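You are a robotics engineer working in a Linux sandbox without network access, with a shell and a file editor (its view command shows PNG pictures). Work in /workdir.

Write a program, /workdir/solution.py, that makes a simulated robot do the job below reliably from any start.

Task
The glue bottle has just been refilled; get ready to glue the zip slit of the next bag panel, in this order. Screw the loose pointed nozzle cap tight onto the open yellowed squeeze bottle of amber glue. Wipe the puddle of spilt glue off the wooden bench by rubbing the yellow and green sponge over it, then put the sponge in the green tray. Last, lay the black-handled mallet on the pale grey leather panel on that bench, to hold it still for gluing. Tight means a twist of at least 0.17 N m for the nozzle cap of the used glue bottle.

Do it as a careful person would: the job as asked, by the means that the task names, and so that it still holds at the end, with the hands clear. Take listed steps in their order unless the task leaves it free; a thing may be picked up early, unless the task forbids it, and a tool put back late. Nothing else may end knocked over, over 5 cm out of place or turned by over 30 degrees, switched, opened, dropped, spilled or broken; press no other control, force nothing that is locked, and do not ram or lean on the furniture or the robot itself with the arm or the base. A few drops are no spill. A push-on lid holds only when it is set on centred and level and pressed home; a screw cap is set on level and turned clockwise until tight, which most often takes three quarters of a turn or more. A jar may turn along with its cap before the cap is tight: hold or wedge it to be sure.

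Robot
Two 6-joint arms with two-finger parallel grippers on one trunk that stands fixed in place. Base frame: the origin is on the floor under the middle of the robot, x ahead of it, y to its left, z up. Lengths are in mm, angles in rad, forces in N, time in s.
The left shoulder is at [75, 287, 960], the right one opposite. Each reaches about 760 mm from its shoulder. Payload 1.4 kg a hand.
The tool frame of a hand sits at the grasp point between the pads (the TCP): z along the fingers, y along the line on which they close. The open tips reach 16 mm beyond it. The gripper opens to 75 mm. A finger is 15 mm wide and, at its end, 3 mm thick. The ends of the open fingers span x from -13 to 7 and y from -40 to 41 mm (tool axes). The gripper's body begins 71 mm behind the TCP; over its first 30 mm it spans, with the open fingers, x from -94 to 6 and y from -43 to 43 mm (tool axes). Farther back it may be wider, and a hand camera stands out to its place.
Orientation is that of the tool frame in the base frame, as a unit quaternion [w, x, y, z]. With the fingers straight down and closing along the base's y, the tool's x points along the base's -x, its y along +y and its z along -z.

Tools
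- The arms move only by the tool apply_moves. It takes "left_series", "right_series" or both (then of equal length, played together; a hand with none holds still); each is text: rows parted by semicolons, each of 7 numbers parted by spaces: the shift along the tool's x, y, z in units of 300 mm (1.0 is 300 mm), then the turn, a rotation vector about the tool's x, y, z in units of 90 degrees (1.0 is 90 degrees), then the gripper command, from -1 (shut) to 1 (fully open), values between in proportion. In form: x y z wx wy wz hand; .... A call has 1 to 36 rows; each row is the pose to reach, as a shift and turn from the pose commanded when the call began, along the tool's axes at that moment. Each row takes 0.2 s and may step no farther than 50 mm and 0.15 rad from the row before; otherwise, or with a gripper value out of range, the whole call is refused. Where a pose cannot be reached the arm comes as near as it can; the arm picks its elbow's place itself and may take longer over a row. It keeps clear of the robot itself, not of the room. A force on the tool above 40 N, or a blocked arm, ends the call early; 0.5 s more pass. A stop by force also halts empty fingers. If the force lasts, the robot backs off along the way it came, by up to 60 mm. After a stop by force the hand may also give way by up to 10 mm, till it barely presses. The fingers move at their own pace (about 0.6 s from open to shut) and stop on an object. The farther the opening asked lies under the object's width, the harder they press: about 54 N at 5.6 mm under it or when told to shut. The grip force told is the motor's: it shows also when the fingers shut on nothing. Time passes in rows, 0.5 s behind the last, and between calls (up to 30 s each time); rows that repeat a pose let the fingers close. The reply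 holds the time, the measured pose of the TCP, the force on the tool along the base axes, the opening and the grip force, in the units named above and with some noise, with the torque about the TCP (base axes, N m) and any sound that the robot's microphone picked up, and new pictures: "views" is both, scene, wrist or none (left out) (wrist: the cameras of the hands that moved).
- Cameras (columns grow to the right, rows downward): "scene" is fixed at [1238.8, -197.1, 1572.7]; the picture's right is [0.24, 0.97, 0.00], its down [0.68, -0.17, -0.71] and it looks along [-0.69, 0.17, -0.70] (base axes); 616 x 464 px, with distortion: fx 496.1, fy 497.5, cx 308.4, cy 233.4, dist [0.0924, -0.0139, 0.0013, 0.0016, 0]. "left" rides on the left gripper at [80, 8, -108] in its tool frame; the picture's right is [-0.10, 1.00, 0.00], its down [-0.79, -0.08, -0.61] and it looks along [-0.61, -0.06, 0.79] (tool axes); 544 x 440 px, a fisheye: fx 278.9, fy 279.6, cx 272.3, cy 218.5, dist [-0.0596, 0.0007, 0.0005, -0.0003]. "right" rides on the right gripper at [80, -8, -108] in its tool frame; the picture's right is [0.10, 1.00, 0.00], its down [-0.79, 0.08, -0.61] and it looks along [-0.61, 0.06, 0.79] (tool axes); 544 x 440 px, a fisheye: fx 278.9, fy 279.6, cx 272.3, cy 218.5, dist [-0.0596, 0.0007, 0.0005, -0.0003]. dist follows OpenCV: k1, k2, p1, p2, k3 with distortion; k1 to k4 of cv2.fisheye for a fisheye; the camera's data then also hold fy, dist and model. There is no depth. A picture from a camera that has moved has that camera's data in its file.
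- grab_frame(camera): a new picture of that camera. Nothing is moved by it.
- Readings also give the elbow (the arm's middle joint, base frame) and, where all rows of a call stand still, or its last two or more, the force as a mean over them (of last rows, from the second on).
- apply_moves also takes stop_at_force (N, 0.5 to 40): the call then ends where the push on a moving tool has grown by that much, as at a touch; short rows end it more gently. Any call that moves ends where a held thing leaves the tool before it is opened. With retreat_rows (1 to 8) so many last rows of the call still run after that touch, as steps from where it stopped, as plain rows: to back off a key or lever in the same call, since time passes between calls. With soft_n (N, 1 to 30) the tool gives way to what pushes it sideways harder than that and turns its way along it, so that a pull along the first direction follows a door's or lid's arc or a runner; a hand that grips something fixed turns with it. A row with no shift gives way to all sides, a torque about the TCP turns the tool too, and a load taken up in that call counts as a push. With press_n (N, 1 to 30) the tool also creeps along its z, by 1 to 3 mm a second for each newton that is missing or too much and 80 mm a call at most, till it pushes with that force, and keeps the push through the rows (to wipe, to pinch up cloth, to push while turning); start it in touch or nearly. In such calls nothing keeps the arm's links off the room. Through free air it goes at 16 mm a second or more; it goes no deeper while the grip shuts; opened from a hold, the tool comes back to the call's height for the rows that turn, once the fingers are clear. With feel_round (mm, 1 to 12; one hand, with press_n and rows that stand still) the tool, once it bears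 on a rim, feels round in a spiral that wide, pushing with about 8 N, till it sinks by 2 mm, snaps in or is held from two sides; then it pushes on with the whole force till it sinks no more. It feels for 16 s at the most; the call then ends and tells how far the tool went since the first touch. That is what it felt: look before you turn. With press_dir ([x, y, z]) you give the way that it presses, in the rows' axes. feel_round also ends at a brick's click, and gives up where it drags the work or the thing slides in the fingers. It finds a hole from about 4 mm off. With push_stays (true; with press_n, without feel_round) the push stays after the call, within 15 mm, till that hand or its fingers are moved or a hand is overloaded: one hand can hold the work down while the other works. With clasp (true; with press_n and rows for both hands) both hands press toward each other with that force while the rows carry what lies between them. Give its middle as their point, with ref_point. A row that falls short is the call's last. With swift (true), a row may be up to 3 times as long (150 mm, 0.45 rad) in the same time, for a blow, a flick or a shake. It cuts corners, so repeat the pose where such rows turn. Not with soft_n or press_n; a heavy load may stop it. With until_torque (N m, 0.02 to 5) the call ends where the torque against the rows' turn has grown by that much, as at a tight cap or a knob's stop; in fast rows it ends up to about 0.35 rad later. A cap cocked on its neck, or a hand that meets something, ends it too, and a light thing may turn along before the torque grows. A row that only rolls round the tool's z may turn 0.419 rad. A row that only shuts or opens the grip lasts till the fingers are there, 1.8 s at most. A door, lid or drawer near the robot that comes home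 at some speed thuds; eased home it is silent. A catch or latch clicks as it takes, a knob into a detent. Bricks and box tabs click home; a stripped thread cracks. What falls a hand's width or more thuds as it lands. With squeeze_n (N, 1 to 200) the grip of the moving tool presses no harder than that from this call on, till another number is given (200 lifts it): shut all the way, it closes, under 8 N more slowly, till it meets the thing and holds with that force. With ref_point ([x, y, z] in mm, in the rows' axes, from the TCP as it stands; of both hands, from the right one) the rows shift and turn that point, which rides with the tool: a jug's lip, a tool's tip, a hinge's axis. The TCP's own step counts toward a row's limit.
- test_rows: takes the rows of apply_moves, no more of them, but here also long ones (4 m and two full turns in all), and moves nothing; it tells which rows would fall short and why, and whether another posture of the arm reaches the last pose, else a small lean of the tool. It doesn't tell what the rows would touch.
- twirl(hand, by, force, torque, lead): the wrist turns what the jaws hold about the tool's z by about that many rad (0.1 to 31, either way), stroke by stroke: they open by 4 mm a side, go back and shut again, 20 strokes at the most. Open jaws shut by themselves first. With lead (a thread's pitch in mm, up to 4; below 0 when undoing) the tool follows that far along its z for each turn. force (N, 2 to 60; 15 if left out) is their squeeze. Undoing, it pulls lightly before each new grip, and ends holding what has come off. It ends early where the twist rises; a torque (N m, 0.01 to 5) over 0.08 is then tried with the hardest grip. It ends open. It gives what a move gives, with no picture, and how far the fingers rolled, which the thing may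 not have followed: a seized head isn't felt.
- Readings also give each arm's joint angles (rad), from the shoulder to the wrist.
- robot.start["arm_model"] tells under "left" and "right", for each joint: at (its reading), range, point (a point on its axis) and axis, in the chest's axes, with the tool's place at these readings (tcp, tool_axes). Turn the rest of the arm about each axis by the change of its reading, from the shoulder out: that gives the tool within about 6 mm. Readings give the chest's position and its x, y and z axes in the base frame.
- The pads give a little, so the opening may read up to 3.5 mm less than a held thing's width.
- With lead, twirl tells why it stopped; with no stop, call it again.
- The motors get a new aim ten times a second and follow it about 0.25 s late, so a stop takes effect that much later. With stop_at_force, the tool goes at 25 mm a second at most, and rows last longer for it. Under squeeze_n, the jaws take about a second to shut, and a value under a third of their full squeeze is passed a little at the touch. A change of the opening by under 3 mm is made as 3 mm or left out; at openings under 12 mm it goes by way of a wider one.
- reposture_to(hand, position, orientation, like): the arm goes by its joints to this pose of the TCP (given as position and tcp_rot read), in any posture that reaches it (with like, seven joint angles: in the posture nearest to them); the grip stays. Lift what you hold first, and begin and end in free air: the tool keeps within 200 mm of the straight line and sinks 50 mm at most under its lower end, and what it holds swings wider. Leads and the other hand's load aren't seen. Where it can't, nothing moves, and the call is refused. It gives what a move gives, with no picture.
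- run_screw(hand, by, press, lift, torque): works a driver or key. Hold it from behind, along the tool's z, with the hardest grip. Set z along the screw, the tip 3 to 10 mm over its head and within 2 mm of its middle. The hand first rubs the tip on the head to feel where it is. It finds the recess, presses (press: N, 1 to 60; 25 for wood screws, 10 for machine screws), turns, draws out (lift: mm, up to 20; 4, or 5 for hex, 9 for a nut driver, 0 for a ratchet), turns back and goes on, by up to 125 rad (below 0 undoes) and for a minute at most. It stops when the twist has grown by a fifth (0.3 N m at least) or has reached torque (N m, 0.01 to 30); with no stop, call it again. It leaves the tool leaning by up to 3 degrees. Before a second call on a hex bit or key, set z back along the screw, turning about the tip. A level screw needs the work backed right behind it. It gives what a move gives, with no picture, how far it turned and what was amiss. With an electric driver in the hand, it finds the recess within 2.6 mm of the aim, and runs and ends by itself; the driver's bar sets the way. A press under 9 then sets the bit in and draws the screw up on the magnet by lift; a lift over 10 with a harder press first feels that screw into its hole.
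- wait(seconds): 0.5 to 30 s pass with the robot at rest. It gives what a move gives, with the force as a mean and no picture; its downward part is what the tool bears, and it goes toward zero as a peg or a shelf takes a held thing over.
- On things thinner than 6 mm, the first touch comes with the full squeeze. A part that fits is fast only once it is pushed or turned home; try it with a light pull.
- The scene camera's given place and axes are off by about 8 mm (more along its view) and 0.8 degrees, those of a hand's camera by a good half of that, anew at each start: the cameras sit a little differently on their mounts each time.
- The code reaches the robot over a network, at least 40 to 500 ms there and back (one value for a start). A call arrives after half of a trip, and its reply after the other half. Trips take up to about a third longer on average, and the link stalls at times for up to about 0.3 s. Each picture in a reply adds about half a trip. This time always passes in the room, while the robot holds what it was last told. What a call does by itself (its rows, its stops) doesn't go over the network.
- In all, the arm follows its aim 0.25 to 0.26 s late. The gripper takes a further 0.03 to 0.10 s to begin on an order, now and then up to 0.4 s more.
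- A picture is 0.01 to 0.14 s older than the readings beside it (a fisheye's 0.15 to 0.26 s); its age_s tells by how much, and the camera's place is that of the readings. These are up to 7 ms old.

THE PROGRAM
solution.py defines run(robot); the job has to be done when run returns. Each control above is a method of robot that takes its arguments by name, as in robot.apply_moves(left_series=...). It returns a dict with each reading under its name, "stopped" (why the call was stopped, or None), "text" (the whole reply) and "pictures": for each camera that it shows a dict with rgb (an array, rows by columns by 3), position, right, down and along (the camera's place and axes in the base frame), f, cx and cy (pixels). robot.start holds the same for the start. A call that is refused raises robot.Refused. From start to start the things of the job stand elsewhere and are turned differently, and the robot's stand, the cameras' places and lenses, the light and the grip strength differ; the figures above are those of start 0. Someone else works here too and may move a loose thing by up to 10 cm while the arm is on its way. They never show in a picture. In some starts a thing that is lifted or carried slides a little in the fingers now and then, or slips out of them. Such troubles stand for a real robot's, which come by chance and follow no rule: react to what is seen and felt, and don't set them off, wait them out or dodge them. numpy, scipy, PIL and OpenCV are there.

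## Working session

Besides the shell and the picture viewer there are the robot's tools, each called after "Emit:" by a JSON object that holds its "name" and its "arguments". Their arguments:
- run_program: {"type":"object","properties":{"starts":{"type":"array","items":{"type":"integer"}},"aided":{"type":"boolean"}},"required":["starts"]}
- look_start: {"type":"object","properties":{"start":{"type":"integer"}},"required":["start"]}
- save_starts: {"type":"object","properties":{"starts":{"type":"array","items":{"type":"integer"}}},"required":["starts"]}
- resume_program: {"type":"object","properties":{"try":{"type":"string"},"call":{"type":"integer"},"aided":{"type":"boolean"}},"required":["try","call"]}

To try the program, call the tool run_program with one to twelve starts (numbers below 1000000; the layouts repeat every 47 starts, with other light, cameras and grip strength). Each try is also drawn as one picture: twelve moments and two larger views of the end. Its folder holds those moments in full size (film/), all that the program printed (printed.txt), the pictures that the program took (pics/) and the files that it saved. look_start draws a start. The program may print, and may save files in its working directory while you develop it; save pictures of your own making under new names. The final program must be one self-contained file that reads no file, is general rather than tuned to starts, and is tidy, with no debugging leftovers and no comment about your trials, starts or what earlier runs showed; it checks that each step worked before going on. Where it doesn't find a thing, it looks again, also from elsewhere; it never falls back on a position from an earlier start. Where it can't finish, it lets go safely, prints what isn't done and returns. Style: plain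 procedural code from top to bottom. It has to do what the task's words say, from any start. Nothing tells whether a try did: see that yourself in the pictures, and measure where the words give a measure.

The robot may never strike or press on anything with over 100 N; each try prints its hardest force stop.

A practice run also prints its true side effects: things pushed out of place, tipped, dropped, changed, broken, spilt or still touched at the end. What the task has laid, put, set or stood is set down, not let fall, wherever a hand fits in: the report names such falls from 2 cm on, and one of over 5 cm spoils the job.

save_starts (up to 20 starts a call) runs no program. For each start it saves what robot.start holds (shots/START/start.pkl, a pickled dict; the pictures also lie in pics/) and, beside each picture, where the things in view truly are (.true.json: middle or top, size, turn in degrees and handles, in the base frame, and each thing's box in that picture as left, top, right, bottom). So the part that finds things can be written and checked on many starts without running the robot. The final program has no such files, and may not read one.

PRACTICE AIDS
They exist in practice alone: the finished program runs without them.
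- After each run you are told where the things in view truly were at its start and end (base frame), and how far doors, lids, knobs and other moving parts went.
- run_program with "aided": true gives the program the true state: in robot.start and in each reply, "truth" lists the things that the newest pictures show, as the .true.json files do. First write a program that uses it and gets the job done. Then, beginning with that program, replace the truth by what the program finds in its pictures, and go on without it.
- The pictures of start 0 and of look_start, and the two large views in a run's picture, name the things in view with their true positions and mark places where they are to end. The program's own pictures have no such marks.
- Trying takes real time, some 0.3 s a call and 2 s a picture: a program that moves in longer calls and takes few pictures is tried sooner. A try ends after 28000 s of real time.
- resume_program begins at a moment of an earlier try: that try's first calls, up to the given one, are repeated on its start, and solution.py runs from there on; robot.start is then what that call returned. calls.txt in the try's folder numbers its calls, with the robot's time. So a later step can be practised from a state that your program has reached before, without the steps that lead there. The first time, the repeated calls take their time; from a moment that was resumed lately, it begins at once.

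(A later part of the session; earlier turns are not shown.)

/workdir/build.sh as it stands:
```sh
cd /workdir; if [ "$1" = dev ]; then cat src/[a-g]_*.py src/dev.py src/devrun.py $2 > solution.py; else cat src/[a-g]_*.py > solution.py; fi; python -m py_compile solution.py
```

```bash
cd /workdir && cat src/g_steps.py
```

```text
# ---------------------------------------------------------------- taking and putting

# The squeeze in N for each thing, and the least and most opening in mm that tell it is properly held.
GRIPS = {"cap": (60, 27.5, 34), "bottle": (20, 50, 68), "sponge": (15, 22, 62), "mallet": (200, 9, 34)}
BOTTLE_WEIGHT, MALLET_WEIGHT = 2.0, 4.0
TIGHT = 0.28                       # N m beyond the wrist's friction: the 0.17 asked for and a margin for noise


def look_both(arm):
    """Views from the hand's camera and the scene's; from the hand's alone if it cannot be located."""
    view = look(arm)
    return [view, look_from_scene()] if view.located else [view]


def look_for(arm, *names):
    """Look for these things again. Tells how much has changed round the hand, in mm."""
    return check_on(names, look_both(arm))


def lower(arm, grasp, place, heights):
    """Steer down over a place, unless something stops the hand. Tells by how many mm the tool ends over its goal."""
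    before = np.inf
    for height in heights:
        steer(arm, *pose_for(grasp, place, height))
        above = tool_pose(arm)[0][2] - pose_for(grasp, place, height)[0][2]
        if above > max(8, before + 3):
            break
        before = above
    return tool_pose(arm)[0][2] - pose_for(grasp, place)[0][2]


def rise(arm, height=70):
    """Draw the hand straight up out of where it is, as far as the arm reaches."""
    poses = [raised(*tool_pose(arm), h) for h in (8, 20, 32, 45, 70) if h <= height]
    poses = list(itertools.takewhile(lambda pose: joints_for(arm, *pose, 0.02) is not None, poses))
    if poses:
        drive(arm, poses)


def holds(arm, name):
    return GRIPS[name][1] <= opening(arm) <= GRIPS[name][2]


def shut_on(arm, grasp):
    """Close the fingers on a thing, which from then on counts as part of the hand, held as the hand really stands."""
    set_grip(arm, 0, grasp.firmness * GRIPS[grasp.name][0])
    thing, (p, R) = world.things.pop(grasp.name), tool_pose(arm)
    foot, tilt = (at(thing.xy, thing.base) - p) @ R, rotvec(pose_for(grasp, thing)[1].T @ R)[1]
    foot[1] = -grasp.p @ grasp.R[:, 1]
    arm.load, arm.source = copy.copy(grasp), thing
    arm.load.R = grasp.R @ turn([0, tilt, 0])
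    arm.load.p = -arm.load.R @ foot
    if grasp.width and not holds(arm, grasp.name):
        let_go(arm, thing)
        world.tried.append(grasp)
        raise Trouble(f"the fingers did not close properly on the {grasp.name}")


def take(arm, name, choose):
    """Grasp a thing as choose() says, looking again on the way down in case it has been moved."""
    for _ in range(4):
        thing, grasp = known(name), choose()
        if not grasp:
            raise Trouble(f"the {arm.name} hand has no way to grasp the {name}")
        set_grip(arm, grasp.width)
        travel(arm, *pose_for(grasp, thing, 70))
        if look_for(arm, name) > 25 or pick_cost(arm, grasp, thing) == np.inf:
            continue
        lower(arm, grasp, thing, (55, 42))
        if look_for(arm, name) > 15:
            rise(arm, 32)
            continue
        if lower(arm, grasp, thing, (30, 20, 10, 4, 0, 0)) > (4 if name == "cap" else 6):
            world.tried.append(grasp)
            raise Trouble(f"the fingers met something on the way down to the {name}")
        if grasp.deep:
            drive(arm, [pose_for(grasp, thing, -4)], press=1)
        return shut_on(arm, grasp)
    raise Trouble(f"the {name} does not stay where it was seen")


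def held_place(arm):
    """Where the held thing is, going by the tool's pose."""
    p, R = tool_pose(arm)
    Z = R @ arm.load.R.T
    foot = p - Z @ arm.load.p
    return make_place(foot[:2], direction(Z[:, 0]), foot[2] - BENCH)


def let_go(arm, place):
    """Open the fingers on a thing that stands at a place."""
    grasp, arm.load, arm.burden = arm.load, None, 0.0
    yaw = place.yaw if SYMMETRY[grasp.name] else 0.0
    world.things[grasp.name] = SimpleNamespace(name=grasp.name, xy=place.xy, yaw=yaw, base=place.base)
    set_grip(arm, grasp.width)


def check_hold(arm):
    if not holds(arm, arm.load.name):
        raise Trouble(f"the {arm.load.name} has slipped in the fingers")


def set_down(arm, place):
    """Lower the held thing from over a place till it rests there, let go and draw back."""
    if lower(arm, arm.load, place, (50, 35, 20, 10, 4, 1)) > 20:
        raise Trouble(f"the {arm.load.name} met something on the way down")
    arm.burden = 0.0
    drive(arm, [pose_for(arm.load, place)], press=1)
    now = held_place(arm)
    let_go(arm, make_place(now.xy, now.yaw, place.base))
    rise(arm)


def carry_over(arm, onto, choose, height=70):
    """Bring the held thing over the place that choose() gives on another thing, which may get moved meanwhile."""
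    for _ in range(4):
        place = choose()
        if not place:
            raise Trouble(f"the {arm.load.name} cannot be brought to the {onto}")
        travel(arm, *pose_for(arm.load, place, height))
        check_hold(arm)
        if look_for(arm, onto) < 15:
            return choose() or place
    raise Trouble(f"the {onto} does not stay where it was seen")


def slide(arm, places):
    """Slide the held thing over the bench through these places, and leave it there."""
    grasp = arm.load
    poses = [pose_for(grasp, place) for place in places]
    drive(arm, [pose for a, b in zip(poses, poses[1:]) for pose in between(a, b, 14)], press=1, rub=2, step=14)
    steer(arm, *poses[-1])
    now = held_place(arm)
    let_go(arm, make_place(now.xy, now.yaw, places[-1].base))
    rise(arm)
    look_for(arm, grasp.name)


def pick_up(arm, lifts, slides):
    """Take a thing by the best of the lifts, after sliding it over the bench if none is good where it lies."""
    name, plan = lifts[0].name, SimpleNamespace(way=None)

    def choose():
        lift, excess = best_lift(arm, lifts, known(name))
        bearable = 20 if known(name).base else 4.5          # a slide on the panel might drag it along
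        found = excess > bearable and best_slide(arm, lifts, slides)
        grasp, plan.way = found or (lift, None)
        return grasp

    for _ in range(5):
        take(arm, name, choose)
        if not plan.way:
            return
        slide(arm, plan.way)
    raise Trouble(f"the {name} could not be slid to where it can be lifted")


def usable(grasps, later_cost):
    """The grasps that can go on to do what is needed, with the cost of that added."""
    for grasp in grasps:
        grasp.cost += later_cost(grasp)
    least = min(grasp.cost for grasp in grasps)
    if least == np.inf:
        raise Trouble("no grasp reaches the place where the thing is needed")
    return [grasp for grasp in grasps if grasp.cost < least + 12]


# ---------------------------------------------------------------- the cap

def cap_in_hand(arm, view):
    """Where a view from the hand shows the held cap's foot, in the tool's frame."""
    p, R = view.p - view.R @ arm.lens_R.T @ arm.lens_p, view.R @ arm.lens_R.T
    frame, view = R @ arm.load.R.T, copy.copy(view)
    view.free = np.ones_like(view.light)
    return (fit_round([view], CAP, p - frame @ arm.load.p, 6, frame, frame.T[:2])[0] - p) @ R


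def check_cap_on(views):
    if not cap_on_bottle(views):
        raise Trouble("the cap is not seen on the bottle")


def centre_on_cap(views):
    """Refine the capped bottle's place by the cap's outline. Tells the cap's height."""
    check_cap_on(views)
    foot = fit_round(views, CAP, at(known("bottle").xy, CAP_FOOT + 3), 8, ways=np.eye(3))[0]
    known("bottle").xy = known("cap").xy = foot[:2]
    return foot[2] - BENCH


def cap_stroke(arm, leans):
    """The hand's lean, its first yaw and the sweep of the best stroke for turning the cap on the bottle."""
    other = other_arm(arm)
    cost, lean, first, sweep = best_stroke({lean: bodies_round_cap(arm, lean) for lean in leans},
                                           twin_bodies(other, true_joints(other), own_balls(other)))
    if cost == np.inf:
        raise Trouble("there is no room to turn the cap")
    return lean, first, sweep


def find_neck(arm, place):
    """Lower the held cap over the neck, trying a little aside if it lands on the rim. Tells how high it sits."""
    middle = place.xy
    for aside in ((0, 0), (-2, 0), (2, 0), (0, 2), (0, -2), (-4, 0), (4, 0)):
        place.xy = middle + spin(aside, direction(-tool_pose(arm)[1][:, 0]))
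        seat = lower(arm, arm.load, place, (22, 18, 15, 12, 8, 4, 2))
        if seat < 9:
            return seat
        drive(arm, [pose_for(arm.load, place, 22)])
    raise Trouble("the cap did not go over the neck")


def set_cap_on(arm):
    """Put the cap on the bottle's neck and give it a first turn."""
    lean = cap_stroke(arm, (14, 24, 32))[0]
    pick_up(arm, cap_grasps(arm, [lean]), cap_grasps(arm, (-12, 0, 14, 30, 45)))
    grasp = arm.load
    gripped = cap_in_hand(arm, snap(arm))
    grasp.p = (grasp.p - grasp.R @ gripped) / 2
    rise(arm)

    def check_grasp(view):
        check_hold(arm)
        if np.linalg.norm(cap_in_hand(arm, view) - gripped) > 2.5:
            raise Trouble("the cap has slid in the fingers")

    def neck():
        return facing(grasp, known("bottle").xy, cap_stroke(arm, [lean])[1], CAP_FOOT)

    aim = carry_over(arm, "bottle", neck, 34)
    lower(arm, grasp, aim, (30, 26))
    view = look(arm)
    check_grasp(view)
    if refind("bottle", [view]) > 2:                 # one view alone can mistake the clear bottle's outline
        refind("bottle", [view, look_from_scene()])
    start, sweep = neck(), min(3.3, cap_stroke(arm, [lean])[2])
    if np.linalg.norm(start.xy - aim.xy) > 8:
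        raise Trouble("the bottle has moved")
    seat = find_neck(arm, start)
    check_grasp(snap(arm))
    turns = [make_place(start.xy, start.yaw - angle, CAP_FOOT + seat) for angle in np.arange(0, sweep, 0.1)]
    drive(arm, [pose_for(grasp, turns[0])], press=12)
    drive(arm, [pose_for(grasp, place) for place in turns[1:]], press=12)
    drive(arm, [pose_for(grasp, turns[-1], -1)])
    let_go(arm, make_place(start.xy, 0, CAP_FOOT))
    world.screwed = sweep
    rise(arm, 45)


def hold_bottle(arm, other):
    """Grasp the bottle's body from the side. The camera sees no bench from there, so it looks from above first."""
    bottle = known("bottle")
    set_grip(arm, 75)
    for _ in range(4):
        grasp = best_hold(arm, other)
        if not grasp:
            raise Trouble("the left hand has no way to hold the bottle")
        yaw = direction(grasp.R[:, 2])
        R = hand_axes(yaw, np.radians(50))
        spots = [at(bottle.xy - back * heading(yaw), 190) for back in (150, 190, 230, 270)]
        travel(arm, next((p for p in spots if joints_for(arm, p, R) is not None), spots[-1]), R)
        views = look_both(arm)
        if check_on(["bottle"], views) < 15:
            break
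    known("cap").base = centre_on_cap(views)
    travel(arm, *pose_for(grasp, bottle, 70))
    lower(arm, grasp, bottle, (55, 42))
    centre_on_cap([sort_pixels(snap(arm)), look_from_scene()])
    world.tried.append(grasp)
    if lower(arm, grasp, bottle, (30, 20, 12, 5, 0, 0)) > 6:
        raise Trouble("the fingers met something on the way down to the bottle")
    set_grip(arm, 0, GRIPS["bottle"][0])
    if not holds(arm, "bottle"):
        raise Trouble("the fingers did not close properly on the bottle")


def read_twist(arm):
    """The torque against a clockwise turn, as the motors tell it."""
    return world.read[arm.name + "_torque"][2]


def screw_down(arm):
    """Turn the cap on the held bottle, stroke by stroke, till it resists with TIGHT in two grips running."""
    lean, first, sweep = cap_stroke(arm, TURNING_LEANS)
    grasp, sweep, cap = turning_grasp(lean), min(sweep, 1.7), known("cap")

    def pose(angle, height=0.0):
        return pose_for(grasp, make_place(cap.xy, first - angle, CAP_FOOT), height)

    def swing(start, end, press=0.0):
        drive(arm, [pose(a) for a in np.linspace(start, end, 2 + int(abs(end - start) / 0.11))[1:]], press)

    def regrip(start, end):
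        drive(arm, [pose(start)])
        set_grip(arm, 40)
        swing(start, end)
        steer(arm, *pose(end))
        if abs(tool_pose(arm)[0][2] - pose(end)[0][2]) > 2.5:
            steer(arm, *pose(end))
        set_grip(arm, 0, GRIPS["cap"][0])
        if not holds(arm, "cap"):
            raise Trouble("the fingers did not close properly on the cap")

    set_grip(arm, grasp.width)
    travel(arm, *pose(0, 34))
    fit_upright(cap, look_both(arm), 8)
    if lower(arm, grasp, make_place(cap.xy, first, CAP_FOOT), (34, 24, 14, 6, 0, 0)) > 6:
        raise Trouble("the fingers met something on the way down to the cap")
    twists = []
    for start in np.arange(4) * sweep / 4:          # an empty stroke shows the wrist's own friction
        swing(start, start + sweep / 4)
        twists.append(read_twist(arm))
    angle, turned, firm_grips = sweep, 0.0, 0
    while firm_grips < 2:
        if turned > 4 * np.pi:
            raise Trouble("the cap turns without getting tight")
        regrip(angle, 0)
        angle, firm = 0.0, False
        while angle < sweep - 0.04 and not firm:
            lately = max(twists[-3:]) - np.median(twists)
            step = min(0.3 if lately < 0.07 else 0.12 if lately < 0.15 else 0.05, 0.1 + turned, sweep - angle)
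            swing(angle, angle + step, press=5)
            angle, turned, world.screwed = angle + step, turned + step, world.screwed + step
            twists.append(read_twist(arm))
            firm = twists[-1] - np.percentile(twists, 40) > TIGHT
        firm_grips = firm_grips + 1 if firm else 0
    if world.screwed < 2 * np.pi:
        while world.screwed > -1:
            regrip(angle, sweep)
            swing(sweep, 0)
            angle, world.screwed = 0.0, world.screwed - sweep
        world.screwed = 0.0
        raise Trouble("the cap jammed too early and has been undone")
    drive(arm, [tool_pose(arm)])
    set_grip(arm, grasp.width)
    rise(arm, 32)


def shift_off_puddle(arm):
    """Set the held bottle a little aside if it stands so close to the glue that it is in the sponge's way."""
    bottle, (p, R) = known("bottle"), tool_pose(arm)
    if world.puddle is None or cdist([bottle.xy], world.puddle).min() > 44:
        return
    others = [thing for thing in world.things.values() if thing.name not in ("bottle", "cap")]
    for skew in np.radians((0, -25, 25, -50, 50)):
        shift = np.r_[28 * heading(direction(bottle.xy - world.puddle.mean(0)) + skew), 0]
        foot = np.array([[*at(bottle.xy, 0) + shift, 32]])
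        hand_gap = room(arm, [(p + shift, R)], own_balls(arm), ("bottle", "cap"))
        if hand_gap > 8 and all(gap_to(foot, thing) > 8 for thing in others):
            arm.burden = BOTTLE_WEIGHT
            drive(arm, [(p + 4 * UP, R)] + [(p + part * shift + 8 * UP, R) for part in (0, 0.3, 0.7, 1)])
            steer(arm, p + shift + 4 * UP, R)
            steer(arm, p + shift + UP, R)
            arm.burden = 0.0
            drive(arm, [(p + shift, R)], press=1)
            bottle.xy = known("cap").xy = bottle.xy + (tool_pose(arm)[0] - p)[:2]
            return


def tighten_cap():
    """Set the cap on with the right hand, and screw it down while the left one holds the bottle."""
    left, right = world.arms["left"], world.arms["right"]
    if not capped():
        set_cap_on(right)
    go_to_lookout(right)
    hold_bottle(left, right)
    screw_down(right)
    go_to_lookout(right)
    shift_off_puddle(left)
    set_grip(left, 75)
    rise(left)
    go_to_lookout(left, 0)
    views = look_both(left)
    refind("bottle", views)
    check_cap_on(views)


# ---------------------------------------------------------------- the spill and the sponge

def hold_sponge(arm, later_cost):
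    if not arm.load:
        pick_up(arm, usable(sponge_lifts(), later_cost), sponge_slides())
        rise(arm)
        check_hold(arm)


def rub(arm, starts):
    """Press the sponge down at each of these places and rub it inward and back, so that no glue is pushed outward."""
    grasp = arm.load
    for start in starts:
        travel(arm, *pose_for(grasp, start, 70))
        check_hold(arm)
        if start is starts[0] and look_for(arm) > 10:
            return
        if lower(arm, grasp, start, (45, 30, 18, 8, 0)) > 15:
            raise Trouble("the sponge met something on the way down")
        end = stroke_from(arm, grasp, start) or start
        here, there = pose_for(grasp, start), pose_for(grasp, end)
        drive(arm, [here] * 3, press=4)
        drive(arm, between(here, there, 6) + between(there, here, 6) + between(here, there, 6), press=4, rub=2)
        rise(arm, 45)


def glue_left(arm):
    """The places in and round the puddle at which the hand's camera or the scene's shows glue."""
    xy = lattice(world.puddle.mean(0), 130, 2.0).reshape(-1, 2)
    xy = xy[cdist(xy, world.puddle[::7]).min(1) < 45]
    travel(arm, *best_lookout(arm, xy[::23]))
    view = look(arm)
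    go_to_lookout(arm)
    left = xy[np.any([glue_shown([view], xy) > 0.1 for view in [view] * view.located + [look_from_scene()]], 0)]
    return left[(cdist(left, left) < 4.5).sum(1) > 4]


def wipe_spill():
    """Rub the sponge over the glue till the cameras show none, or only a trace that it cannot get at."""
    arm = world.arms["left"]
    if world.puddle is None:
        raise Trouble("the puddle has not been found")
    shares = {}

    def later_cost(grasp):
        lean = round(grasp.R[2, 2], 2)
        if lean not in shares:
            shares[lean] = best_wipe(arm, grasp)[1]
        return 40 * (1 - shares[lean]) + best_spot_in_tray(arm, grasp)[1]

    for rounds_left in range(5, -1, -1):
        world.glue = glue_left(arm)
        if not len(world.glue) or not rounds_left:
            break
        hold_sponge(arm, later_cost)
        starts, share = best_wipe(arm, arm.load)
        if share < 0.15:
            break
        rub(arm, starts)
    if len(world.glue) > 0.08 * len(world.puddle):
        raise Trouble("some glue is still on the bench")
    if len(world.glue):
        print(f"A trace of glue, about {4 * len(world.glue)} square mm, could not be wiped up.")


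def sponge_in_tray(views):
    """Whether any of the views shows the sponge's yellow foam inside the green tray."""
    xy = known("tray").xy + spin(lattice(0, 66, 2.0), known("tray").yaw)
    return any((votes([view], "foam", xy, 14) > 0.3).sum() > 80 for view in views)


def store_sponge():
    """Set the sponge down in the middle of the tray."""
    arm = world.arms["left"]
    if arm.load or "sponge" in world.things:
        hold_sponge(arm, lambda grasp: best_spot_in_tray(arm, grasp)[1])
        set_down(arm, carry_over(arm, "tray", lambda: best_spot_in_tray(arm, arm.load)[0]))
    views = [look(arm), look_from_scene()]
    go_to_lookout(arm)
    world.things.pop("sponge", None)
    if not sponge_in_tray(views + [look(arm)]):
        raise Trouble("the sponge is not in the tray")


# ---------------------------------------------------------------- the mallet

def lay_mallet():
    """Lay the mallet along the panel."""
    arm = world.arms["right"]
    rests = rests_on_panel()
    pick_up(arm, usable(mallet_lifts(), lambda grasp: best_rest(arm, grasp, rests)[1]), mallet_slides())
    arm.burden = MALLET_WEIGHT
    rise(arm)
    check_hold(arm)
    set_down(arm, carry_over(arm, "panel", lambda: best_rest(arm, arm.load, rests_on_panel())[0]))
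    go_to_lookout(arm, 1)
    views = [look(arm), look_from_scene()]
    go_to_lookout(arm)
    refind("panel", views)
    refind("mallet", views)
    if overhang(known("mallet")) > 12:
        raise Trouble("the mallet does not lie fully on the panel")


# ---------------------------------------------------------------- the job

def free_hand(arm):
    """Put back what the hand still holds, open it and draw it clear."""
    if arm.load and opening(arm) < 5:
        arm.load, arm.burden = None, 0.0
    if arm.load:
        rise(arm, 20)
        travel(arm, *pose_for(arm.load, arm.source, 70))
        set_down(arm, arm.source)
    else:
        set_grip(arm, max(46, arm.spread))
        rise(arm, 45)
    go_to_lookout(arm)


def free_hands():
    """Free both hands; one that cannot be freed at once gets more turns after the other."""
    waiting = [world.arms["right"], world.arms["left"]] * 3
    while waiting:
        arm = waiting.pop(0)
        with contextlib.suppress(Trouble, world.robot.Refused):
            free_hand(arm)
            waiting = [other for other in waiting if other is not arm]


def attempt(step):
    """Do a step. If it goes wrong, free the hands, look where everything is now and begin it again."""
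    for tries_left in range(4, -1, -1):
        try:
            return step()
        except (Trouble, world.robot.Refused) as trouble:
            print(f"{trouble}; " + ("trying again" if tries_left else "giving up"))
            free_hands()
            if not tries_left:
                raise
            look_round()


def run(robot):
    set_up(robot)
    steps = [(tighten_cap, "screwing the cap tight"), (wipe_spill, "wiping up the glue"),
             (store_sponge, "putting the sponge in the tray"), (lay_mallet, "laying the mallet on the panel")]
    try:
        attempt(lambda: take_stock(survey()))
        while steps:
            attempt(steps[0][0])
            steps.pop(0)
        print("Done: cap tight, spill wiped, sponge in the tray, mallet on the panel.")
    except (Trouble, robot.Refused) as trouble:
        print(f"Stopped because {trouble}. Not done: {', '.join(text for _, text in steps)}.")
```

```bash
cd /workdir && mkdir -p old/src10 && cp src/*.py old/src10/ && sh build.sh dev
```

```text
(no output)
```

Emit:
{"name": "run_program", "arguments": {"starts": [705,719,734,736,738,742]}}

```text
start 705: the program ran to its end; ended at 675 s after 339 calls; force stops 0; side effects: none; picture: runs/055_start705/film.png
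truly, at the start (base frame, mm): used glue bottle middle [550.0, -141.0, 819.0], turned 105.0 degrees; sponge middle [460.0, 117.0, 776.0]; tray for finished tags top [506.0, 354.0, 763.0], turned -68.0 degrees; two-faced mallet middle [715.0, -285.0, 772.0], turned -160.0 degrees; top panel of the left pile middle [700.0, 14.0, 763.0], its own corners [[661.0, 128.0, 764.0], [599.0, -53.0, 762.0], [724.0, -96.0, 763.0], [786.0, 86.0, 762.0]], 100% lying open; nozzle cap of the used glue bottle middle [490.0, -310.0, 793.0], turned -90.0 degrees; tray for finished tags middle [506.0, 354.0, 772.0], turned -68.0 degrees
truly, at the end (base frame, mm): used glue bottle middle [550.0, -138.0, 819.0], turned 98.0 degrees; sponge middle [505.0, 351.0, 780.0]; tray for finished tags top [506.0, 354.0, 763.0], turned -68.0 degrees; two-faced mallet middle [686.0, 41.0, 773.0], turned 162.0 degrees; top panel of the left pile middle [701.0, 14.0, 761.0], its own corners [[661.0, 128.0, 761.0], [600.0, -54.0, 761.0], [725.0, -96.0, 761.0], [786.0, 86.0, 761.0]], 100% lying open; tray for finished tags middle [506.0, 354.0, 772.0], turned -68.0 degrees; nozzle cap of the used glue bottle middle [550.0, -138.0, 898.0], turned 156.0 degrees; glue brush middle [535.0, -726.0, 765.0], turned -87.0 degrees; lid of the glue pot middle [560.0, -800.0, 818.0], turned -90.0 degrees; glue pot middle [560.0, -800.0, 791.0], turned -90.0 degrees
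Done: cap tight, spill wiped, sponge in the tray, mallet on the panel.

start 719: the program ran to its end; ended at 687 s after 367 calls; force stops 0; side effects: none; picture: runs/055_start719/film.png
truly, at the start (base frame, mm): used glue bottle middle [456.0, -46.0, 819.0], turned 175.0 degrees; sponge middle [418.0, 196.0, 776.0]; tray for finished tags top [575.0, 428.0, 763.0], turned 49.0 degrees; two-faced mallet middle [618.0, -212.0, 772.0], turned -129.0 degrees; top panel of the left pile middle [650.0, 64.0, 763.0], its own corners [[611.0, 178.0, 764.0], [549.0, -3.0, 762.0], [674.0, -46.0, 763.0], [736.0, 136.0, 762.0]], 100% lying open; nozzle cap of the used glue bottle middle [440.0, -260.0, 793.0], turned -90.0 degrees
truly, at the end (base frame, mm): used glue bottle middle [455.0, -47.0, 819.0], turned 170.0 degrees; sponge middle [574.0, 426.0, 780.0]; tray for finished tags top [575.0, 428.0, 763.0], turned 49.0 degrees; two-faced mallet middle [644.0, 102.0, 773.0], turned 160.0 degrees; top panel of the left pile middle [652.0, 66.0, 761.0], its own corners [[613.0, 181.0, 761.0], [550.0, 0.0, 761.0], [675.0, -44.0, 761.0], [738.0, 137.0, 761.0]], 100% lying open; tray for finished tags middle [575.0, 428.0, 772.0], turned 49.0 degrees; glue brush middle [485.0, -676.0, 765.0], turned -87.0 degrees; lid of the glue pot middle [510.0, -750.0, 818.0], turned -90.0 degrees; nozzle cap of the used glue bottle middle [455.0, -47.0, 898.0], turned -159.0 degrees; glue pot middle [510.0, -750.0, 791.0], turned -90.0 degrees; nozzle cap of the new glue bottle middle [650.0, -750.0, 898.0], turned -70.0 degrees; blunt bone folder middle [770.0, -529.0, 763.0], turned -78.0 degrees; crepe rubber block middle [690.0, -670.0, 769.0],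 turned -70.0 degrees; pencil middle [730.0, 460.0, 764.0], turned -80.0 degrees; new glue bottle middle [650.0, -750.0, 819.0], turned -70.0 degrees
truly, parts that move: drying fan speed dial turns from 0 (shut) to 120 (open) degrees: 0 at the start, 0 to 0 on the way, 0 at the end
the fingers met something on the way down to the cap; trying again
Done: cap tight, spill wiped, sponge in the tray, mallet on the panel.

start 734: the program ran to its end; ended at 880 s after 500 calls; force stops 0; side effects: two-faced mallet was let fall 5 cm into its place; picture: runs/055_start734/film.png
truly, at the start (base frame, mm): used glue bottle middle [516.0, -208.0, 819.0], turned 128.0 degrees; sponge middle [465.0, 173.0, 776.0]; tray for finished tags top [509.0, 460.0, 763.0], turned -143.0 degrees; two-faced mallet middle [821.0, -299.0, 772.0], turned 84.0 degrees; top panel of the left pile middle [650.0, 64.0, 763.0], its own corners [[611.0, 178.0, 764.0], [549.0, -3.0, 762.0], [674.0, -46.0, 763.0], [736.0, 136.0, 762.0]], 100% lying open; nozzle cap of the used glue bottle middle [440.0, -260.0, 793.0], turned -90.0 degrees; glue brush middle [485.0, -676.0, 765.0], turned -87.0 degrees; lid of the glue pot middle [510.0, -750.0, 818.0], turned -90.0 degrees; glue pot middle [510.0, -750.0, 791.0], turned -90.0 degrees; tray for finished tags middle [509.0, 460.0, 772.0], turned -143.0 degrees
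truly, at the end (base frame, mm): used glue bottle middle [517.0, -206.0, 819.0], turned 127.0 degrees; sponge middle [506.0, 458.0, 780.0]; tray for finished tags top [510.0, 460.0, 763.0], turned -143.0 degrees; two-faced mallet middle [637.0, 95.0, 773.0], turned 162.0 degrees; top panel of the left pile middle [649.0, 60.0, 761.0], its own corners [[606.0, 173.0, 761.0], [550.0, -10.0, 761.0], [676.0, -49.0, 761.0], [733.0, 134.0, 761.0]], 100% lying open; tray for finished tags middle [510.0, 460.0, 772.0], turned -143.0 degrees; nozzle cap of the used glue bottle middle [517.0, -206.0, 898.0], turned -131.0 degrees; glue brush middle [485.0, -676.0, 765.0], turned -87.0 degrees; lid of the glue pot middle [510.0, -750.0, 818.0], turned -90.0 degrees; glue pot middle [510.0, -750.0, 791.0], turned -90.0 degrees; nozzle cap of the new glue bottle middle [650.0, -750.0, 898.0], turned -70.0 degrees; pencil middle [730.0, 460.0, 764.0], turned -80.0 degrees; crepe rubber block middle [690.0, -670.0, 769.0], turned -70.0 degrees; new glue bottle middle [650.0, -750.0, 819.0], turned -70.0 degrees; blunt bone folder middle [770.0, -529.0, 763.0], turned -78.0 degrees; steel star stamp middle [480.0, -819.0, 767.0], turned -90.0 degrees
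truly, parts that move: drying fan speed dial turns from 0 (shut) to 120 (open) degrees: 0 at the start, 0 to 0 on the way, 0 at the end
the right arm stopped: stopped in row 4 (right hand): the held thing left the tool; the commanded pose is now the measured one; trying again
the fingers met something on the way down to the mallet; trying again
the right arm stopped: stopped in row 8 (right hand): the held thing left the tool; the commanded pose is now the measured one; trying again
Done: cap tight, spill wiped, sponge in the tray, mallet on the panel.

start 736: the program ran to its end; ended at 542 s after 310 calls; force stops 0; side effects: none; picture: runs/055_start736/film.png
truly, at the start (base frame, mm): used glue bottle middle [445.0, -218.0, 819.0], turned -140.0 degrees; sponge middle [488.0, 163.0, 776.0]; tray for finished tags top [448.0, 372.0, 763.0], turned 176.0 degrees; two-faced mallet middle [620.0, -314.0, 772.0], turned -21.0 degrees; top panel of the left pile middle [650.0, 14.0, 763.0], its own corners [[611.0, 128.0, 764.0], [549.0, -53.0, 762.0], [674.0, -96.0, 763.0], [736.0, 86.0, 762.0]], 100% lying open; nozzle cap of the used glue bottle middle [440.0, -310.0, 793.0], turned -90.0 degrees; tray for finished tags middle [448.0, 372.0, 772.0], turned 176.0 degrees; glue brush middle [485.0, -726.0, 765.0], turned -87.0 degrees; lid of the glue pot middle [510.0, -800.0, 818.0], turned -90.0 degrees
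truly, at the end (base frame, mm): used glue bottle middle [444.0, -219.0, 819.0], turned -143.0 degrees; sponge middle [446.0, 370.0, 780.0]; tray for finished tags top [448.0, 372.0, 763.0], turned 176.0 degrees; two-faced mallet middle [643.0, 34.0, 773.0], turned 161.0 degrees; top panel of the left pile middle [651.0, 14.0, 761.0], its own corners [[611.0, 128.0, 761.0], [549.0, -53.0, 761.0], [674.0, -96.0, 761.0], [737.0, 85.0, 761.0]], 100% lying open; tray for finished tags middle [448.0, 372.0, 772.0], turned 176.0 degrees; nozzle cap of the used glue bottle middle [444.0, -219.0, 898.0], turned -159.0 degrees; glue brush middle [485.0, -726.0, 765.0], turned -87.0 degrees; lid of the glue pot middle [510.0, -800.0, 818.0], turned -90.0 degrees; pencil middle [730.0, 410.0, 764.0], turned -80.0 degrees; glue pot middle [510.0, -800.0, 791.0], turned -90.0 degrees; nozzle cap of the new glue bottle middle [650.0, -800.0, 898.0], turned -70.0 degrees; blunt bone folder middle [770.0, -579.0, 763.0], turned -78.0 degrees
Done: cap tight, spill wiped, sponge in the tray, mallet on the panel.

start 738: the program ran to its end; ended at 568 s after 308 calls; force stops 0; side effects: none; picture: runs/055_start738/film.png
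truly, at the start (base frame, mm): used glue bottle middle [395.0, -95.0, 819.0], turned 97.0 degrees; sponge middle [490.0, 174.0, 776.0]; tray for finished tags top [520.0, 402.0, 763.0], turned 29.0 degrees; two-faced mallet middle [615.0, -320.0, 772.0], turned -5.0 degrees; top panel of the left pile middle [650.0, 14.0, 763.0], its own corners [[611.0, 128.0, 764.0], [549.0, -53.0, 762.0], [674.0, -96.0, 763.0], [736.0, 86.0, 762.0]], 100% lying open; nozzle cap of the used glue bottle middle [440.0, -310.0, 793.0], turned -90.0 degrees; tray for finished tags middle [520.0, 402.0, 772.0], turned 29.0 degrees
truly, at the end (base frame, mm): used glue bottle middle [395.0, -94.0, 819.0], turned 96.0 degrees; sponge middle [519.0, 399.0, 780.0]; tray for finished tags top [520.0, 402.0, 763.0], turned 29.0 degrees; two-faced mallet middle [637.0, 36.0, 773.0], turned 161.0 degrees; top panel of the left pile middle [650.0, 13.0, 761.0], its own corners [[611.0, 128.0, 761.0], [548.0, -53.0, 761.0], [673.0, -96.0, 761.0], [736.0, 85.0, 761.0]], 100% lying open; tray for finished tags middle [520.0, 402.0, 772.0], turned 29.0 degrees; nozzle cap of the used glue bottle middle [395.0, -94.0, 898.0], turned -135.0 degrees; glue brush middle [485.0, -726.0, 765.0], turned -87.0 degrees; lid of the glue pot middle [510.0, -800.0, 818.0], turned -90.0 degrees; pencil middle [730.0, 410.0, 764.0], turned -80.0 degrees; glue pot middle [510.0, -800.0, 791.0], turned -90.0 degrees; nozzle cap of the new glue bottle middle [650.0, -800.0, 898.0], turned -70.0 degrees; blunt bone folder middle [770.0, -579.0, 763.0], turned -78.0 degrees
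truly, parts that move: drying fan speed dial turns from 0 (shut) to 120 (open) degrees: 0 at the start, 0 to 0 on the way, 0 at the end
Done: cap tight, spill wiped, sponge in the tray, mallet on the panel.

start 742: the program ran to its end; ended at 614 s after 374 calls; force stops 0; side effects: none; picture: runs/055_start742/film.png
truly, at the start (base frame, mm): used glue bottle middle [489.0, -105.0, 819.0], turned -179.0 degrees; sponge middle [421.0, 145.0, 776.0]; tray for finished tags top [470.0, 381.0, 763.0], turned 100.0 degrees; two-faced mallet middle [533.0, -339.0, 772.0], turned -4.0 degrees; top panel of the left pile middle [650.0, 14.0, 763.0], its own corners [[611.0, 128.0, 764.0], [549.0, -53.0, 762.0], [674.0, -96.0, 763.0], [736.0, 86.0, 762.0]], 100% lying open; nozzle cap of the used glue bottle middle [440.0, -310.0, 793.0], turned -90.0 degrees; tray for finished tags middle [470.0, 381.0, 772.0], turned 100.0 degrees
truly, at the end (base frame, mm): used glue bottle middle [485.0, -105.0, 819.0], turned 172.0 degrees; sponge middle [469.0, 380.0, 780.0]; tray for finished tags top [470.0, 381.0, 763.0], turned 100.0 degrees; two-faced mallet middle [642.0, 39.0, 773.0], turned 159.0 degrees; top panel of the left pile middle [648.0, 17.0, 761.0], its own corners [[609.0, 132.0, 761.0], [547.0, -50.0, 761.0], [672.0, -93.0, 761.0], [734.0, 88.0, 761.0]], 100% lying open; tray for finished tags middle [470.0, 381.0, 772.0], turned 100.0 degrees; nozzle cap of the used glue bottle middle [485.0, -105.0, 898.0], turned -168.0 degrees; glue brush middle [485.0, -726.0, 765.0], turned -87.0 degrees; lid of the glue pot middle [510.0, -800.0, 818.0], turned -90.0 degrees; pencil middle [730.0, 410.0, 764.0], turned -80.0 degrees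; glue pot middle [510.0, -800.0, 791.0], turned -90.0 degrees
Done: cap tight, spill wiped, sponge in the tray, mallet on the panel.
```

```bash
cd /workdir && cat tmp/o.sh; sh tmp/o.sh 055_start734 | tail -120; cat tmp/t111.py
```

```text
cut -c1-${4:-200} /workdir/runs/$1/out.txt | grep -v "bias\|route" | sed 's/ G([^)]*)//; s/ s0\.[0-9]* f[01]\.[0-9]* v0\.[0-9]*//; s/yNone tNone//; s/\[view(\([a-z]*\),True), view(scene,True)\]//' | awk '/read_twist/{printf "%s ",$4; next}{print}' | sed -n "${2:-1},${3:-1000}p"
[59] cap_on_bottle  -> True P([ 520.1 -205.4] 0 b109) 
[59] centre_on_cap  -> 111.50 P([ 520.9 -203.6] 0 b109) 
[65] lower left P([ 520.9 -203.6] 0 b0) [30, 20, 12, 0] -> 0.11 tcp[ 511.6 -192.    83.2] op74.9 F[-0.6, -0.8, 1.4]  
[66] hold_bottle left right -> None tcp[ 511.6 -191.9   82.7] op56.1 F[0.7, -0.4, 2.1] 2.3s
[66] cap_stroke  -> [-22, -1.45, 0.39]  
[76] lower right P([ 520.6 -205.1] -83 b106) [34, 24, 14, 0] -> -0.95 tcp[ 519.2 -208.4  129.2] op46.2 F[-4.1, 0.4, 0.3]  
0.03 0.01 -0.03 0.03 0.04 0.05 0.09 0.08 0.04 0.04 0.08 0.04 0.10 0.03 0.05 0.03 0.06 0.05 0.08 0.03 0.08 0.05 0.07 0.05 0.05 0.08 0.09 0.05 0.08 0.05 0.06 0.05 0.09 0.02 0.10 0.27 0.32 0.37 0.35 [205] shift_off_puddle left -> None tcp[ 512.3 -191.9   82.8] op56.1 F[0.2, 0.9, 0.5]P([ 520.9 -203.6] 0 b0) gap 171 
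[210] cap_on_bottle  -> True P([ 520.3 -203.8] 0 b109) 
[214] glue_left  -> arr1998  
[214] best_wipe  -> [[P([459.8  15.9] -12 b0), P([440.6  45.6] -12 b0), P([450.1  89.6] -12 b0)], 0.96]  
[214] best_wipe  -> [[P([459.8  15.9] -12 b0), P([440.6  45.6] -12 b0), P([450.1  89.6] -12 b0)], 0.96]  
[214] best_wipe  -> [[P([459.8  15.9] -12 b0), P([440.6  45.6] -12 b0), P([450.1  89.6] -12 b0)], 0.96]  
[214] best_wipe  -> [[P([459.8  15.9] -12 b0), P([440.6  45.6] -12 b0), P([450.1  89.6] -12 b0)], 0.96]  
[214] best_wipe  -> [[P([459.8  15.9] -12 b0), P([440.6  45.6] -12 b0), P([450.1  89.6] -12 b0)], 0.96]  
[214] usable  -> [G(sponge p[-5.  0. 27.] z[ 0.21  0.   -0.98] c2.7),, G(sponge p[-7.  0. 27.] z[ 0.47  0.   -0.88] c2.1), G(sponge p[10. -0. 26.] z[
[218] check_on [sponge]  -> 0.00 spo=0.87 bot=0.40/0.75 tra=0.58 pan=0.89 mal=0.61/0.80 | spo:0.85/1.00 now P([467.1 177.2] 60 b0) true  
[220] lower left P([467.1 177.2] 60 b0) [55, 42] -> 40.03 tcp[459.6 166.3  67.5] op74.9 F[-0.9, -0.3, 1.6]  
[222] check_on [sponge]  -> 0.00 spo=0.83 bot=0.40/0.76 tra=0.54 pan=0.89 mal=0.61/0.81 | spo:0.82/1.00 now P([467.1 177.2] 60 b0) true  
[228] lower left P([467.1 177.2] 60 b0) [30, 20, 10, 0] -> 0.49 tcp[464.6 172.5  27.9] op74.9 F[-0.7, -0.7, 2.0]  
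[229] shut_on left -> None tcp[464.2 172.5  27. ] op35.0 F[-0.3, -0.3, 2.0]  
[230] check_hold left -> None tcp[455.6 157.7  95.2] op32.7 F[-4.0, 2.8, -2.4] 
[230] best_wipe  -> [[P([456.1  21.5] -32 b0), P([479.4  30.4] -32 b0), P([427.6  51.2] -32 b0), P([455.8  86.7] -32 b0)], 0.96]  
[231] check_hold left -> None tcp[436.5  36.   99.4] op32.7 F[-4.5, 3.2, -0.5] 
[233] check_on []  -> 0.00 bot=0.39/0.70 tra=0.63 pan=0.88 mal=0.59/0.79 |  
[238] lower left P([456.1  21.5] -32 b0) [45, 30, 18, 8, 0] -> 4.71 tcp[452.9  23.8  31.7] op32.7 F[0.4, 0.3, 3.3]  
[243] check_hold left -> None tcp[460.3  43.9  99.2] op32.3 F[-4.1, 3.2, -1.2] 
[248] lower left P([479.4  30.4] -32 b0) [45, 30, 18, 8, 0] -> 4.79 tcp[477.2  33.7  31.8] op32.7 F[-0.1, -0.1, 3.3]  
[253] check_hold left -> None tcp[407.7  65.3  89. ] op32.3 F[-0.2, 0.2, -2.1] 
[258] lower left P([427.6  51.2] -32 b0) [45, 30, 18, 8, 0] -> 4.34 tcp[422.7  53.2  31.4] op32.7 F[-0.7, -0.4, 3.0]  
[263] check_hold left -> None tcp[435.4 100.7  91.9] op32.3 F[3.4, -0.8, -0.1] 
[268] lower left P([455.8  86.7] -32 b0) [45, 30, 18, 8, 0] -> 2.59 tcp[451.6  90.8  29.6] op32.7 F[-2.6, 1.4, 3.2]  
[272] rub  -> None tcp[433.7  39.5  66.9] op32.3 F[1.7, -1.5, -2.1] 
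[276] glue_left  -> arr82  
[276] best_wipe  -> [[P([476.3 113.7] -24 b0)], 1.00]  
[277] check_hold left -> None tcp[456.7 125.1 103. ] op32.3 F[-0.9, 0.7, 1.9] 
[279] check_on []  -> 0.00 bot=0.40/0.72 tra=0.62 pan=0.87 mal=0.60/0.78 |  
[284] lower left P([476.3 113.7] -24 b0) [45, 30, 18, 8, 0] -> 4.19 tcp[472.1 115.6  31.2] op32.7 F[-2.4, 1.6, 3.1]  
[288] rub  -> None tcp[455.   64.9  68.2] op32.3 F[3.5, -1.3, -2.1] 
[292] glue_left  -> []  
[293] check_hold left -> None tcp[484.3 453.6 104.2] op32.3 F[-2.0, -0.8, 1.1] 
[295] check_on [tray]  -> 0.00 tra=0.78 bot=0.40/0.76 pan=0.86 mal=0.60/0.80 | tra:0.76/1.00 now P([506.9 463.8] 37 b0) true  
[301] lower left P([506.9 463.8] 20 b3) [50, 35, 20, 1] -> 4.66 tcp[502.2 462.6  34.7] op32.7 F[-2.4, -1.0, 2.1]  
[303] let_go left P([507.7 464.2] 20 b3) -> None tcp[502.4 462.3  34.9] op74.6 F[0.4, -0.7, -0.3] 
[308] sponge_in_tray  -> True  
[308] usable  -> [G(mallet p[-47.   2.  24.] z[ 0.66 -0.18 -0.73] c12.2),, G(mallet p[-49.   2.  23.] z[ 0.72 -0.17 -0.67] c9.6), G(mallet p[-111
[308] best_slide  -> [G(mallet p[-100.  -22.   39.] z[ 0.79  0.   -0.62] c4.7), [P([ 827.3 -295.9] 355 b0), P([ 787.3 -295.9] 355 b0)]]  
[312] check_on [mallet]  -> 0.79 mal=0.62/0.75 bot!0.05/0.00 tra!0.49 pan=0.84 | mal:0.64/0.74 tra:0.51/1.00 now P([ 827.3 -295.5] 354 b0) true  2
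[314] lower right P([ 827.3 -295.5] 354 b0) [55, 42] -> 43.06 tcp[ 708.6 -304.8   82.4] op0.0 F[1.2, 0.3, 0.4]  
[316] check_on [mallet]  -> 1.09 mal=0.58/0.71 bot!0.21/0.00 tra!0.49 pan=0.82 | mal:0.60/0.70 tra:0.52/1.00 now P([ 826.3 -295.4] 354 b0) true  1
[322] lower right P([ 826.3 -295.4] 354 b0) [30, 20, 10, 0] -> -1.04 tcp[ 724.  -305.5   38.3] op0.0 F[-7.8, 0.1, 0.5]  
[323] shut_on right -> None tcp[ 724.  -305.5   38.2] op0.0 F[-7.2, -0.8, 0.8]  
[326] let_go right P([ 791.2 -295.2] -5 b0) -> None tcp[ 687.9 -307.7   42.9] op0.0 F[7.5, 0.7, -0.4] 
[329] check_on [mallet]  -> 16.95 mal!0.03/0.75 bot!0.00/0.00 tra!0.49 pan=0.84 | mal:0.63/0.74 tra:0.52/1.00 now P([ 799.4 -303.3] -11 b0) true  2.0s
[329] best_slide  -> [G(mallet p[-72.   0.  19.] z[ 0.73  0.   -0.68] c1.7), [P([ 799.4 -303.3] -11 b0), P([ 759.4 -343.3] -11 b0)]]  
[333] check_on [mallet]  -> 1.21 mal=0.63/0.73 bot!0.07/0.44 tra!0.49 pan=0.81 | mal:0.64/0.73 tra:0.52/1.00 now P([ 798.7 -303.2] -10 b0) true  1.9s
[335] lower right P([ 798.7 -303.2] -10 b0) [55, 42] -> 43.79 tcp[ 712.9 -287.2   62.8] op44.2 F[-7.7, -1.0, 0.8]  
[337] check_on [mallet]  -> 0.97 mal=0.57/0.68 bot!0.17/0.36 tra!0.48 pan=0.78 | mal:0.61/0.70 tra:0.51/1.00 now P([ 797.8 -303.1] -10 b0) true  1.9s
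[343] lower right P([ 797.8 -303.1] -10 b0) [30, 20, 10, 0] -> -0.42 tcp[ 728.7 -288.1   18.6] op44.2 F[-1.8, -0.3, 0.1]  
[344] shut_on right -> None tcp[ 729.4 -289.    17.7] op13.5 F[-7.1, 0.1, 0.4]  
[347] let_go right P([ 762.4 -342.5] -11 b0) -> None tcp[ 693.6 -323.8   17.9] op43.6 F[2.8, 1.6, 0.3] 
[350] check_on [mallet]  -> 1.49 mal=0.66/0.73 bot!0.00/0.00 tra!0.48 pan=0.83 | mal:0.65/0.74 tra:0.51/1.00 now P([ 761.9 -341.6] -10 b0) true  1.8s
[354] check_on [mallet]  -> 0.30 mal=0.64/0.75 bot!0.00/0.00 tra!0.48 pan=0.83 | mal:0.65/0.75 tra:0.51/1.00 now P([ 761.8 -341.4] -10 b0) true  1.8s
[356] lower right P([ 761.8 -341.4] -10 b0) [55, 42] -> 42.39 tcp[ 679.5 -326.4   61.5] op43.6 F[-6.4, 1.6, 1.4]  
[358] check_on [mallet]  -> 1.34 mal=0.58/0.64 bot!0.01/0.00 tra!0.48 pan=0.83 | mal:0.62/0.66 tra:0.51/1.00 now P([ 760.6 -341.1] -10 b0) true  1.8s
[364] lower right P([ 760.6 -341.1] -10 b0) [30, 20, 10, 0] -> 1.87 tcp[ 694.1 -328.3   21. ] op43.6 F[-3.4, 0.8, -0.9]  
[366] shut_on right -> None tcp[ 692.7 -328.7   16.6] op13.5 F[-8.2, -0.3, 3.8]  
[367] check_hold right -> None tcp[ 656.6 -321.6   87.5] op13.5 F[5.6, -0.7, -4.0] 
[369] check_hold right -> None tcp[597.2  -5.5  99.7] op13.2 F[-3.6, -1.0, -3.1] 
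[371] check_on [panel]  -> 0.00 pan=0.64 bot=0.27/0.60 tra!0.36 | pan:0.63/1.00 tra:- now P([645.7  70.7] 71 b0) true  
[373] anchor right -> None adrift False 
the right arm stopped: stopped in row 4 (right hand): the held thing left the tool; the commanded pose is now the measured one; trying again
[392] cap_on_bottle  -> True None 
[392] take_stock  -> None bottleP([ 520.  -204.1] 0 b0) true 
 trayP([507.6 464.2] 37 b0) true 
 panelP([643.7  70.6] 72 b0) true 
 malletP([638.7  66.8] 65 b3) true 
 capP([ 520.  -204.1] 0 b106) true 
[] 4.8s
[392] usable  -> [G(mallet p[-46.   2.  24.] z[ 0.57 -0.2  -0.79] c16.4),, G(mallet p[-44.   0.  19.] z[ 0.72  0.   -0.69] c9.9), G(mallet p[-111
[397] check_on [mallet]  -> 0.45 mal=0.43/0.71 bot=0.41/0.71 tra!0.43 pan!0.61 | mal:0.46/0.71 tra:- pan:- now P([638.5  67.1] 65 b3) true  1.9s
[399] lower right P([638.5  67.1] 65 b3) [55, 42] -> 40.65 tcp[550.2 -13.8  63.4] op53.5 F[-6.5, -4.6, 1.0]  
[401] check_on [mallet]  -> 0.56 mal=0.43/0.70 bot=0.39/0.67 tra!0.40 pan!0.58 | mal:0.47/0.70 tra:- pan:- now P([638.7  67.4] 65 b3) true  2.0s
[407] lower right P([638.7  67.4] 65 b3) [30, 20, 10, 0] -> 6.35 tcp[567.1 -16.2  29.1] op53.5 F[4.5, 4.1, -0.9]  
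the fingers met something on the way down to the mallet; trying again
[427] cap_on_bottle  -> True None 
[427] take_stock  -> None bottleP([ 520.2 -203.9] 0 b0) true 
 trayP([507.5 464.1] 37 b0) true 
 panelP([643.8  70.5] 72 b0) true 
 malletP([639.1  67.1] 65 b3) true 
 capP([ 520.2 -203.9] 0 b106) true 
[] 4.8s
[427] usable  -> [G(mallet p[-46.   2.  24.] z[ 0.57 -0.2  -0.79] c16.5),, G(mallet p[-44.   0.  19.] z[ 0.72  0.   -0.69] c9.9), G(mallet p[-111
[432] check_on [mallet]  -> 1.03 mal=0.44/0.70 bot=0.39/0.72 tra!0.45 pan!0.59 | mal:0.47/0.71 tra:- pan:- now P([639.4  66.9] 64 b3) true  1.9s
[434] lower right P([639.4  66.9] 64 b3) [55, 42] -> 43.64 tcp[549.5 -11.9  65.8] op53.5 F[-0.1, 0.4, 2.4]  
[436] check_on [mallet]  -> 1.15 mal=0.45/0.70 bot=0.38/0.67 tra!0.45 pan!0.56 | mal:0.46/0.69 tra:- pan:- now P([638.7  67.4] 65 b3) true  1.8s
[442] lower right P([638.7  67.4] 65 b3) [30, 20, 10, 0] -> -1.86 tcp[561.5 -17.1  20.3] op53.5 F[-3.4, -2.8, 1.3]  
[444] shut_on right -> None tcp[564.1 -17.   18.8] op30.4 F[-4.7, -4.0, 1.8]  
[446] anchor right -> None adrift False 
the right arm stopped: stopped in row 8 (right hand): the held thing left the tool; the commanded pose is now the measured one; trying again
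[466] cap_on_bottle  -> True None 
[466] take_stock  -> None bottleP([ 520. -204.] 0 b0) true 
 trayP([507.7 464.2] 37 b0) true 
 panelP([644.   70.6] 72 b0) true 
 malletP([631.6  65.4] 63 b3) true 
 capP([ 520. -204.] 0 b106) true 
[] 4.6s
[466] usable  -> [G(mallet p[-46.   2.  24.] z[ 0.57 -0.2  -0.79] c16.6),, G(mallet p[-44.   0.  19.] z[ 0.72  0.   -0.69] c10.0), G(mallet p[-11
[471] check_on [mallet]  -> 0.46 mal=0.42/0.69 bot=0.40/0.70 tra!0.45 pan!0.59 | mal:0.47/0.68 tra:- pan:- now P([631.7  65.4] 62 b3) true  1.8s
[473] lower right P([631.7  65.4] 62 b3) [55, 42] -> 43.06 tcp[537.7  -8.9  65.2] op54.1 F[1.0, 0.9, 0.9]  
[475] check_on [mallet]  -> 1.02 mal=0.43/0.68 bot=0.38/0.67 tra!0.45 pan!0.55 | mal:0.46/0.69 tra:- pan:- now P([631.1  65.9] 63 b3) true  1.8s
[481] lower right P([631.1  65.9] 63 b3) [30, 20, 10, 0] -> -1.35 tcp[551.1 -17.8  20.8] op54.1 F[-2.5, -1.5, 1.7]  
[483] shut_on right -> None tcp[553.  -15.3  17.6] op30.4 F[-2.3, -0.9, 1.6]  
[484] check_hold right -> None tcp[514.   -0.6  81.7] op30.4 F[1.0, -1.3, -5.8] 
[485] check_hold right -> None tcp[538.8  18.5  96.4] op30.4 F[-6.0, -4.2, -3.5] 
[487] check_on [panel]  -> 5.86 pan=0.79 bot=0.38/0.72 tra!0.45 | pan:0.86/1.00 tra:- now P([640.3  66.2] 72 b0) true  
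[493] lower right P([640.2  97.8] 72 b3) [50, 35, 20, 1] -> 4.00 tcp[575.6   4.4  21.7] op30.4 F[1.6, 1.4, -1.1]  
[495] let_go right P([640.3  98.2] 72 b3) -> None tcp[575.3   5.6  19.8] op54.5 F[-0.4, -0.2, 0.2] 
[500] lay_mallet  -> None overhang -18 P([640.  100.6] 73 b3)P([643.7  64.9] 73 b0) 9.1s
Done: cap tight, spill wiped, sponge in the tray, mallet on the panel.
[500] cpu 95 pictures 102 time 879.9
import pickle,glob,numpy as np,re,sys
from scipy.spatial.transform import Rotation as Ro
rows=[]
for d in sorted(glob.glob('/workdir/runs/0[3-9]*_start*/')):
    try: L=pickle.load(open(d+'log.pkl','rb'))
    except Exception as e: continue
    C=L['calls']; held=None
    txt=open(d+'out.txt').read()
    if 'sponge_in_tray' not in txt and 'MALLET' not in txt: continue
    n0=int(re.search(r'\[(\d+)\] (sponge_in_tray|MALLET)',txt).group(1))
    for i,c in enumerate(C):
        if i<n0: continue
        r=c[2]
        if 'right_opening' not in r: continue
        s=c[1].get('right_series')
        if s is None: continue
        g=float(s.split()[-1])
        if g==-1 and held is None and r['right_opening']>5:
            w,x,y,z=r['right_tcp_rot']; R=Ro.from_quat([x,y,z,w]).as_matrix()
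            m=re.search(r'\[%d\] shut_on right[^\n]*? tcp\[([^\]]*)\]'%(i+1),txt)
            if not m: continue
            zt=float(m.group(1).split()[2]); op=r['right_opening']
            tips=np.array([[(x,y,16) for x in (-13,7)] for y in (-op/2,op/2)])@R.T
            low=zt+tips[...,2].min(1)
            held=dict(i=i+1,op=op,lean=np.degrees(np.arccos(-R[2,2])),roll=np.degrees(np.arcsin(R[2,1])),zs=[],z0=r['right_position'][2],low=low)
        elif held is not None:
            if g!=-1 or r['stopped']:
                if held['zs'] and max(held['zs'])-held['z0']>25 or r['stopped']:
                    rows.append((held['op']>20,(15.5 if held['op']>20 else 14.5)-held['low'].max(),'%s op %.1f lean %.0f roll %.0f tips %s %s'%(d.split('/')[-2],held['op'],held['lean'],held['roll'],np.sort(held['low']).round(1),'DROP' if r['stopped'] else '')))
                held=None
            else: held['zs'].append(r['right_position'][2])
for h,m,s in sorted(rows): print('%5.1f'%m,s)
```

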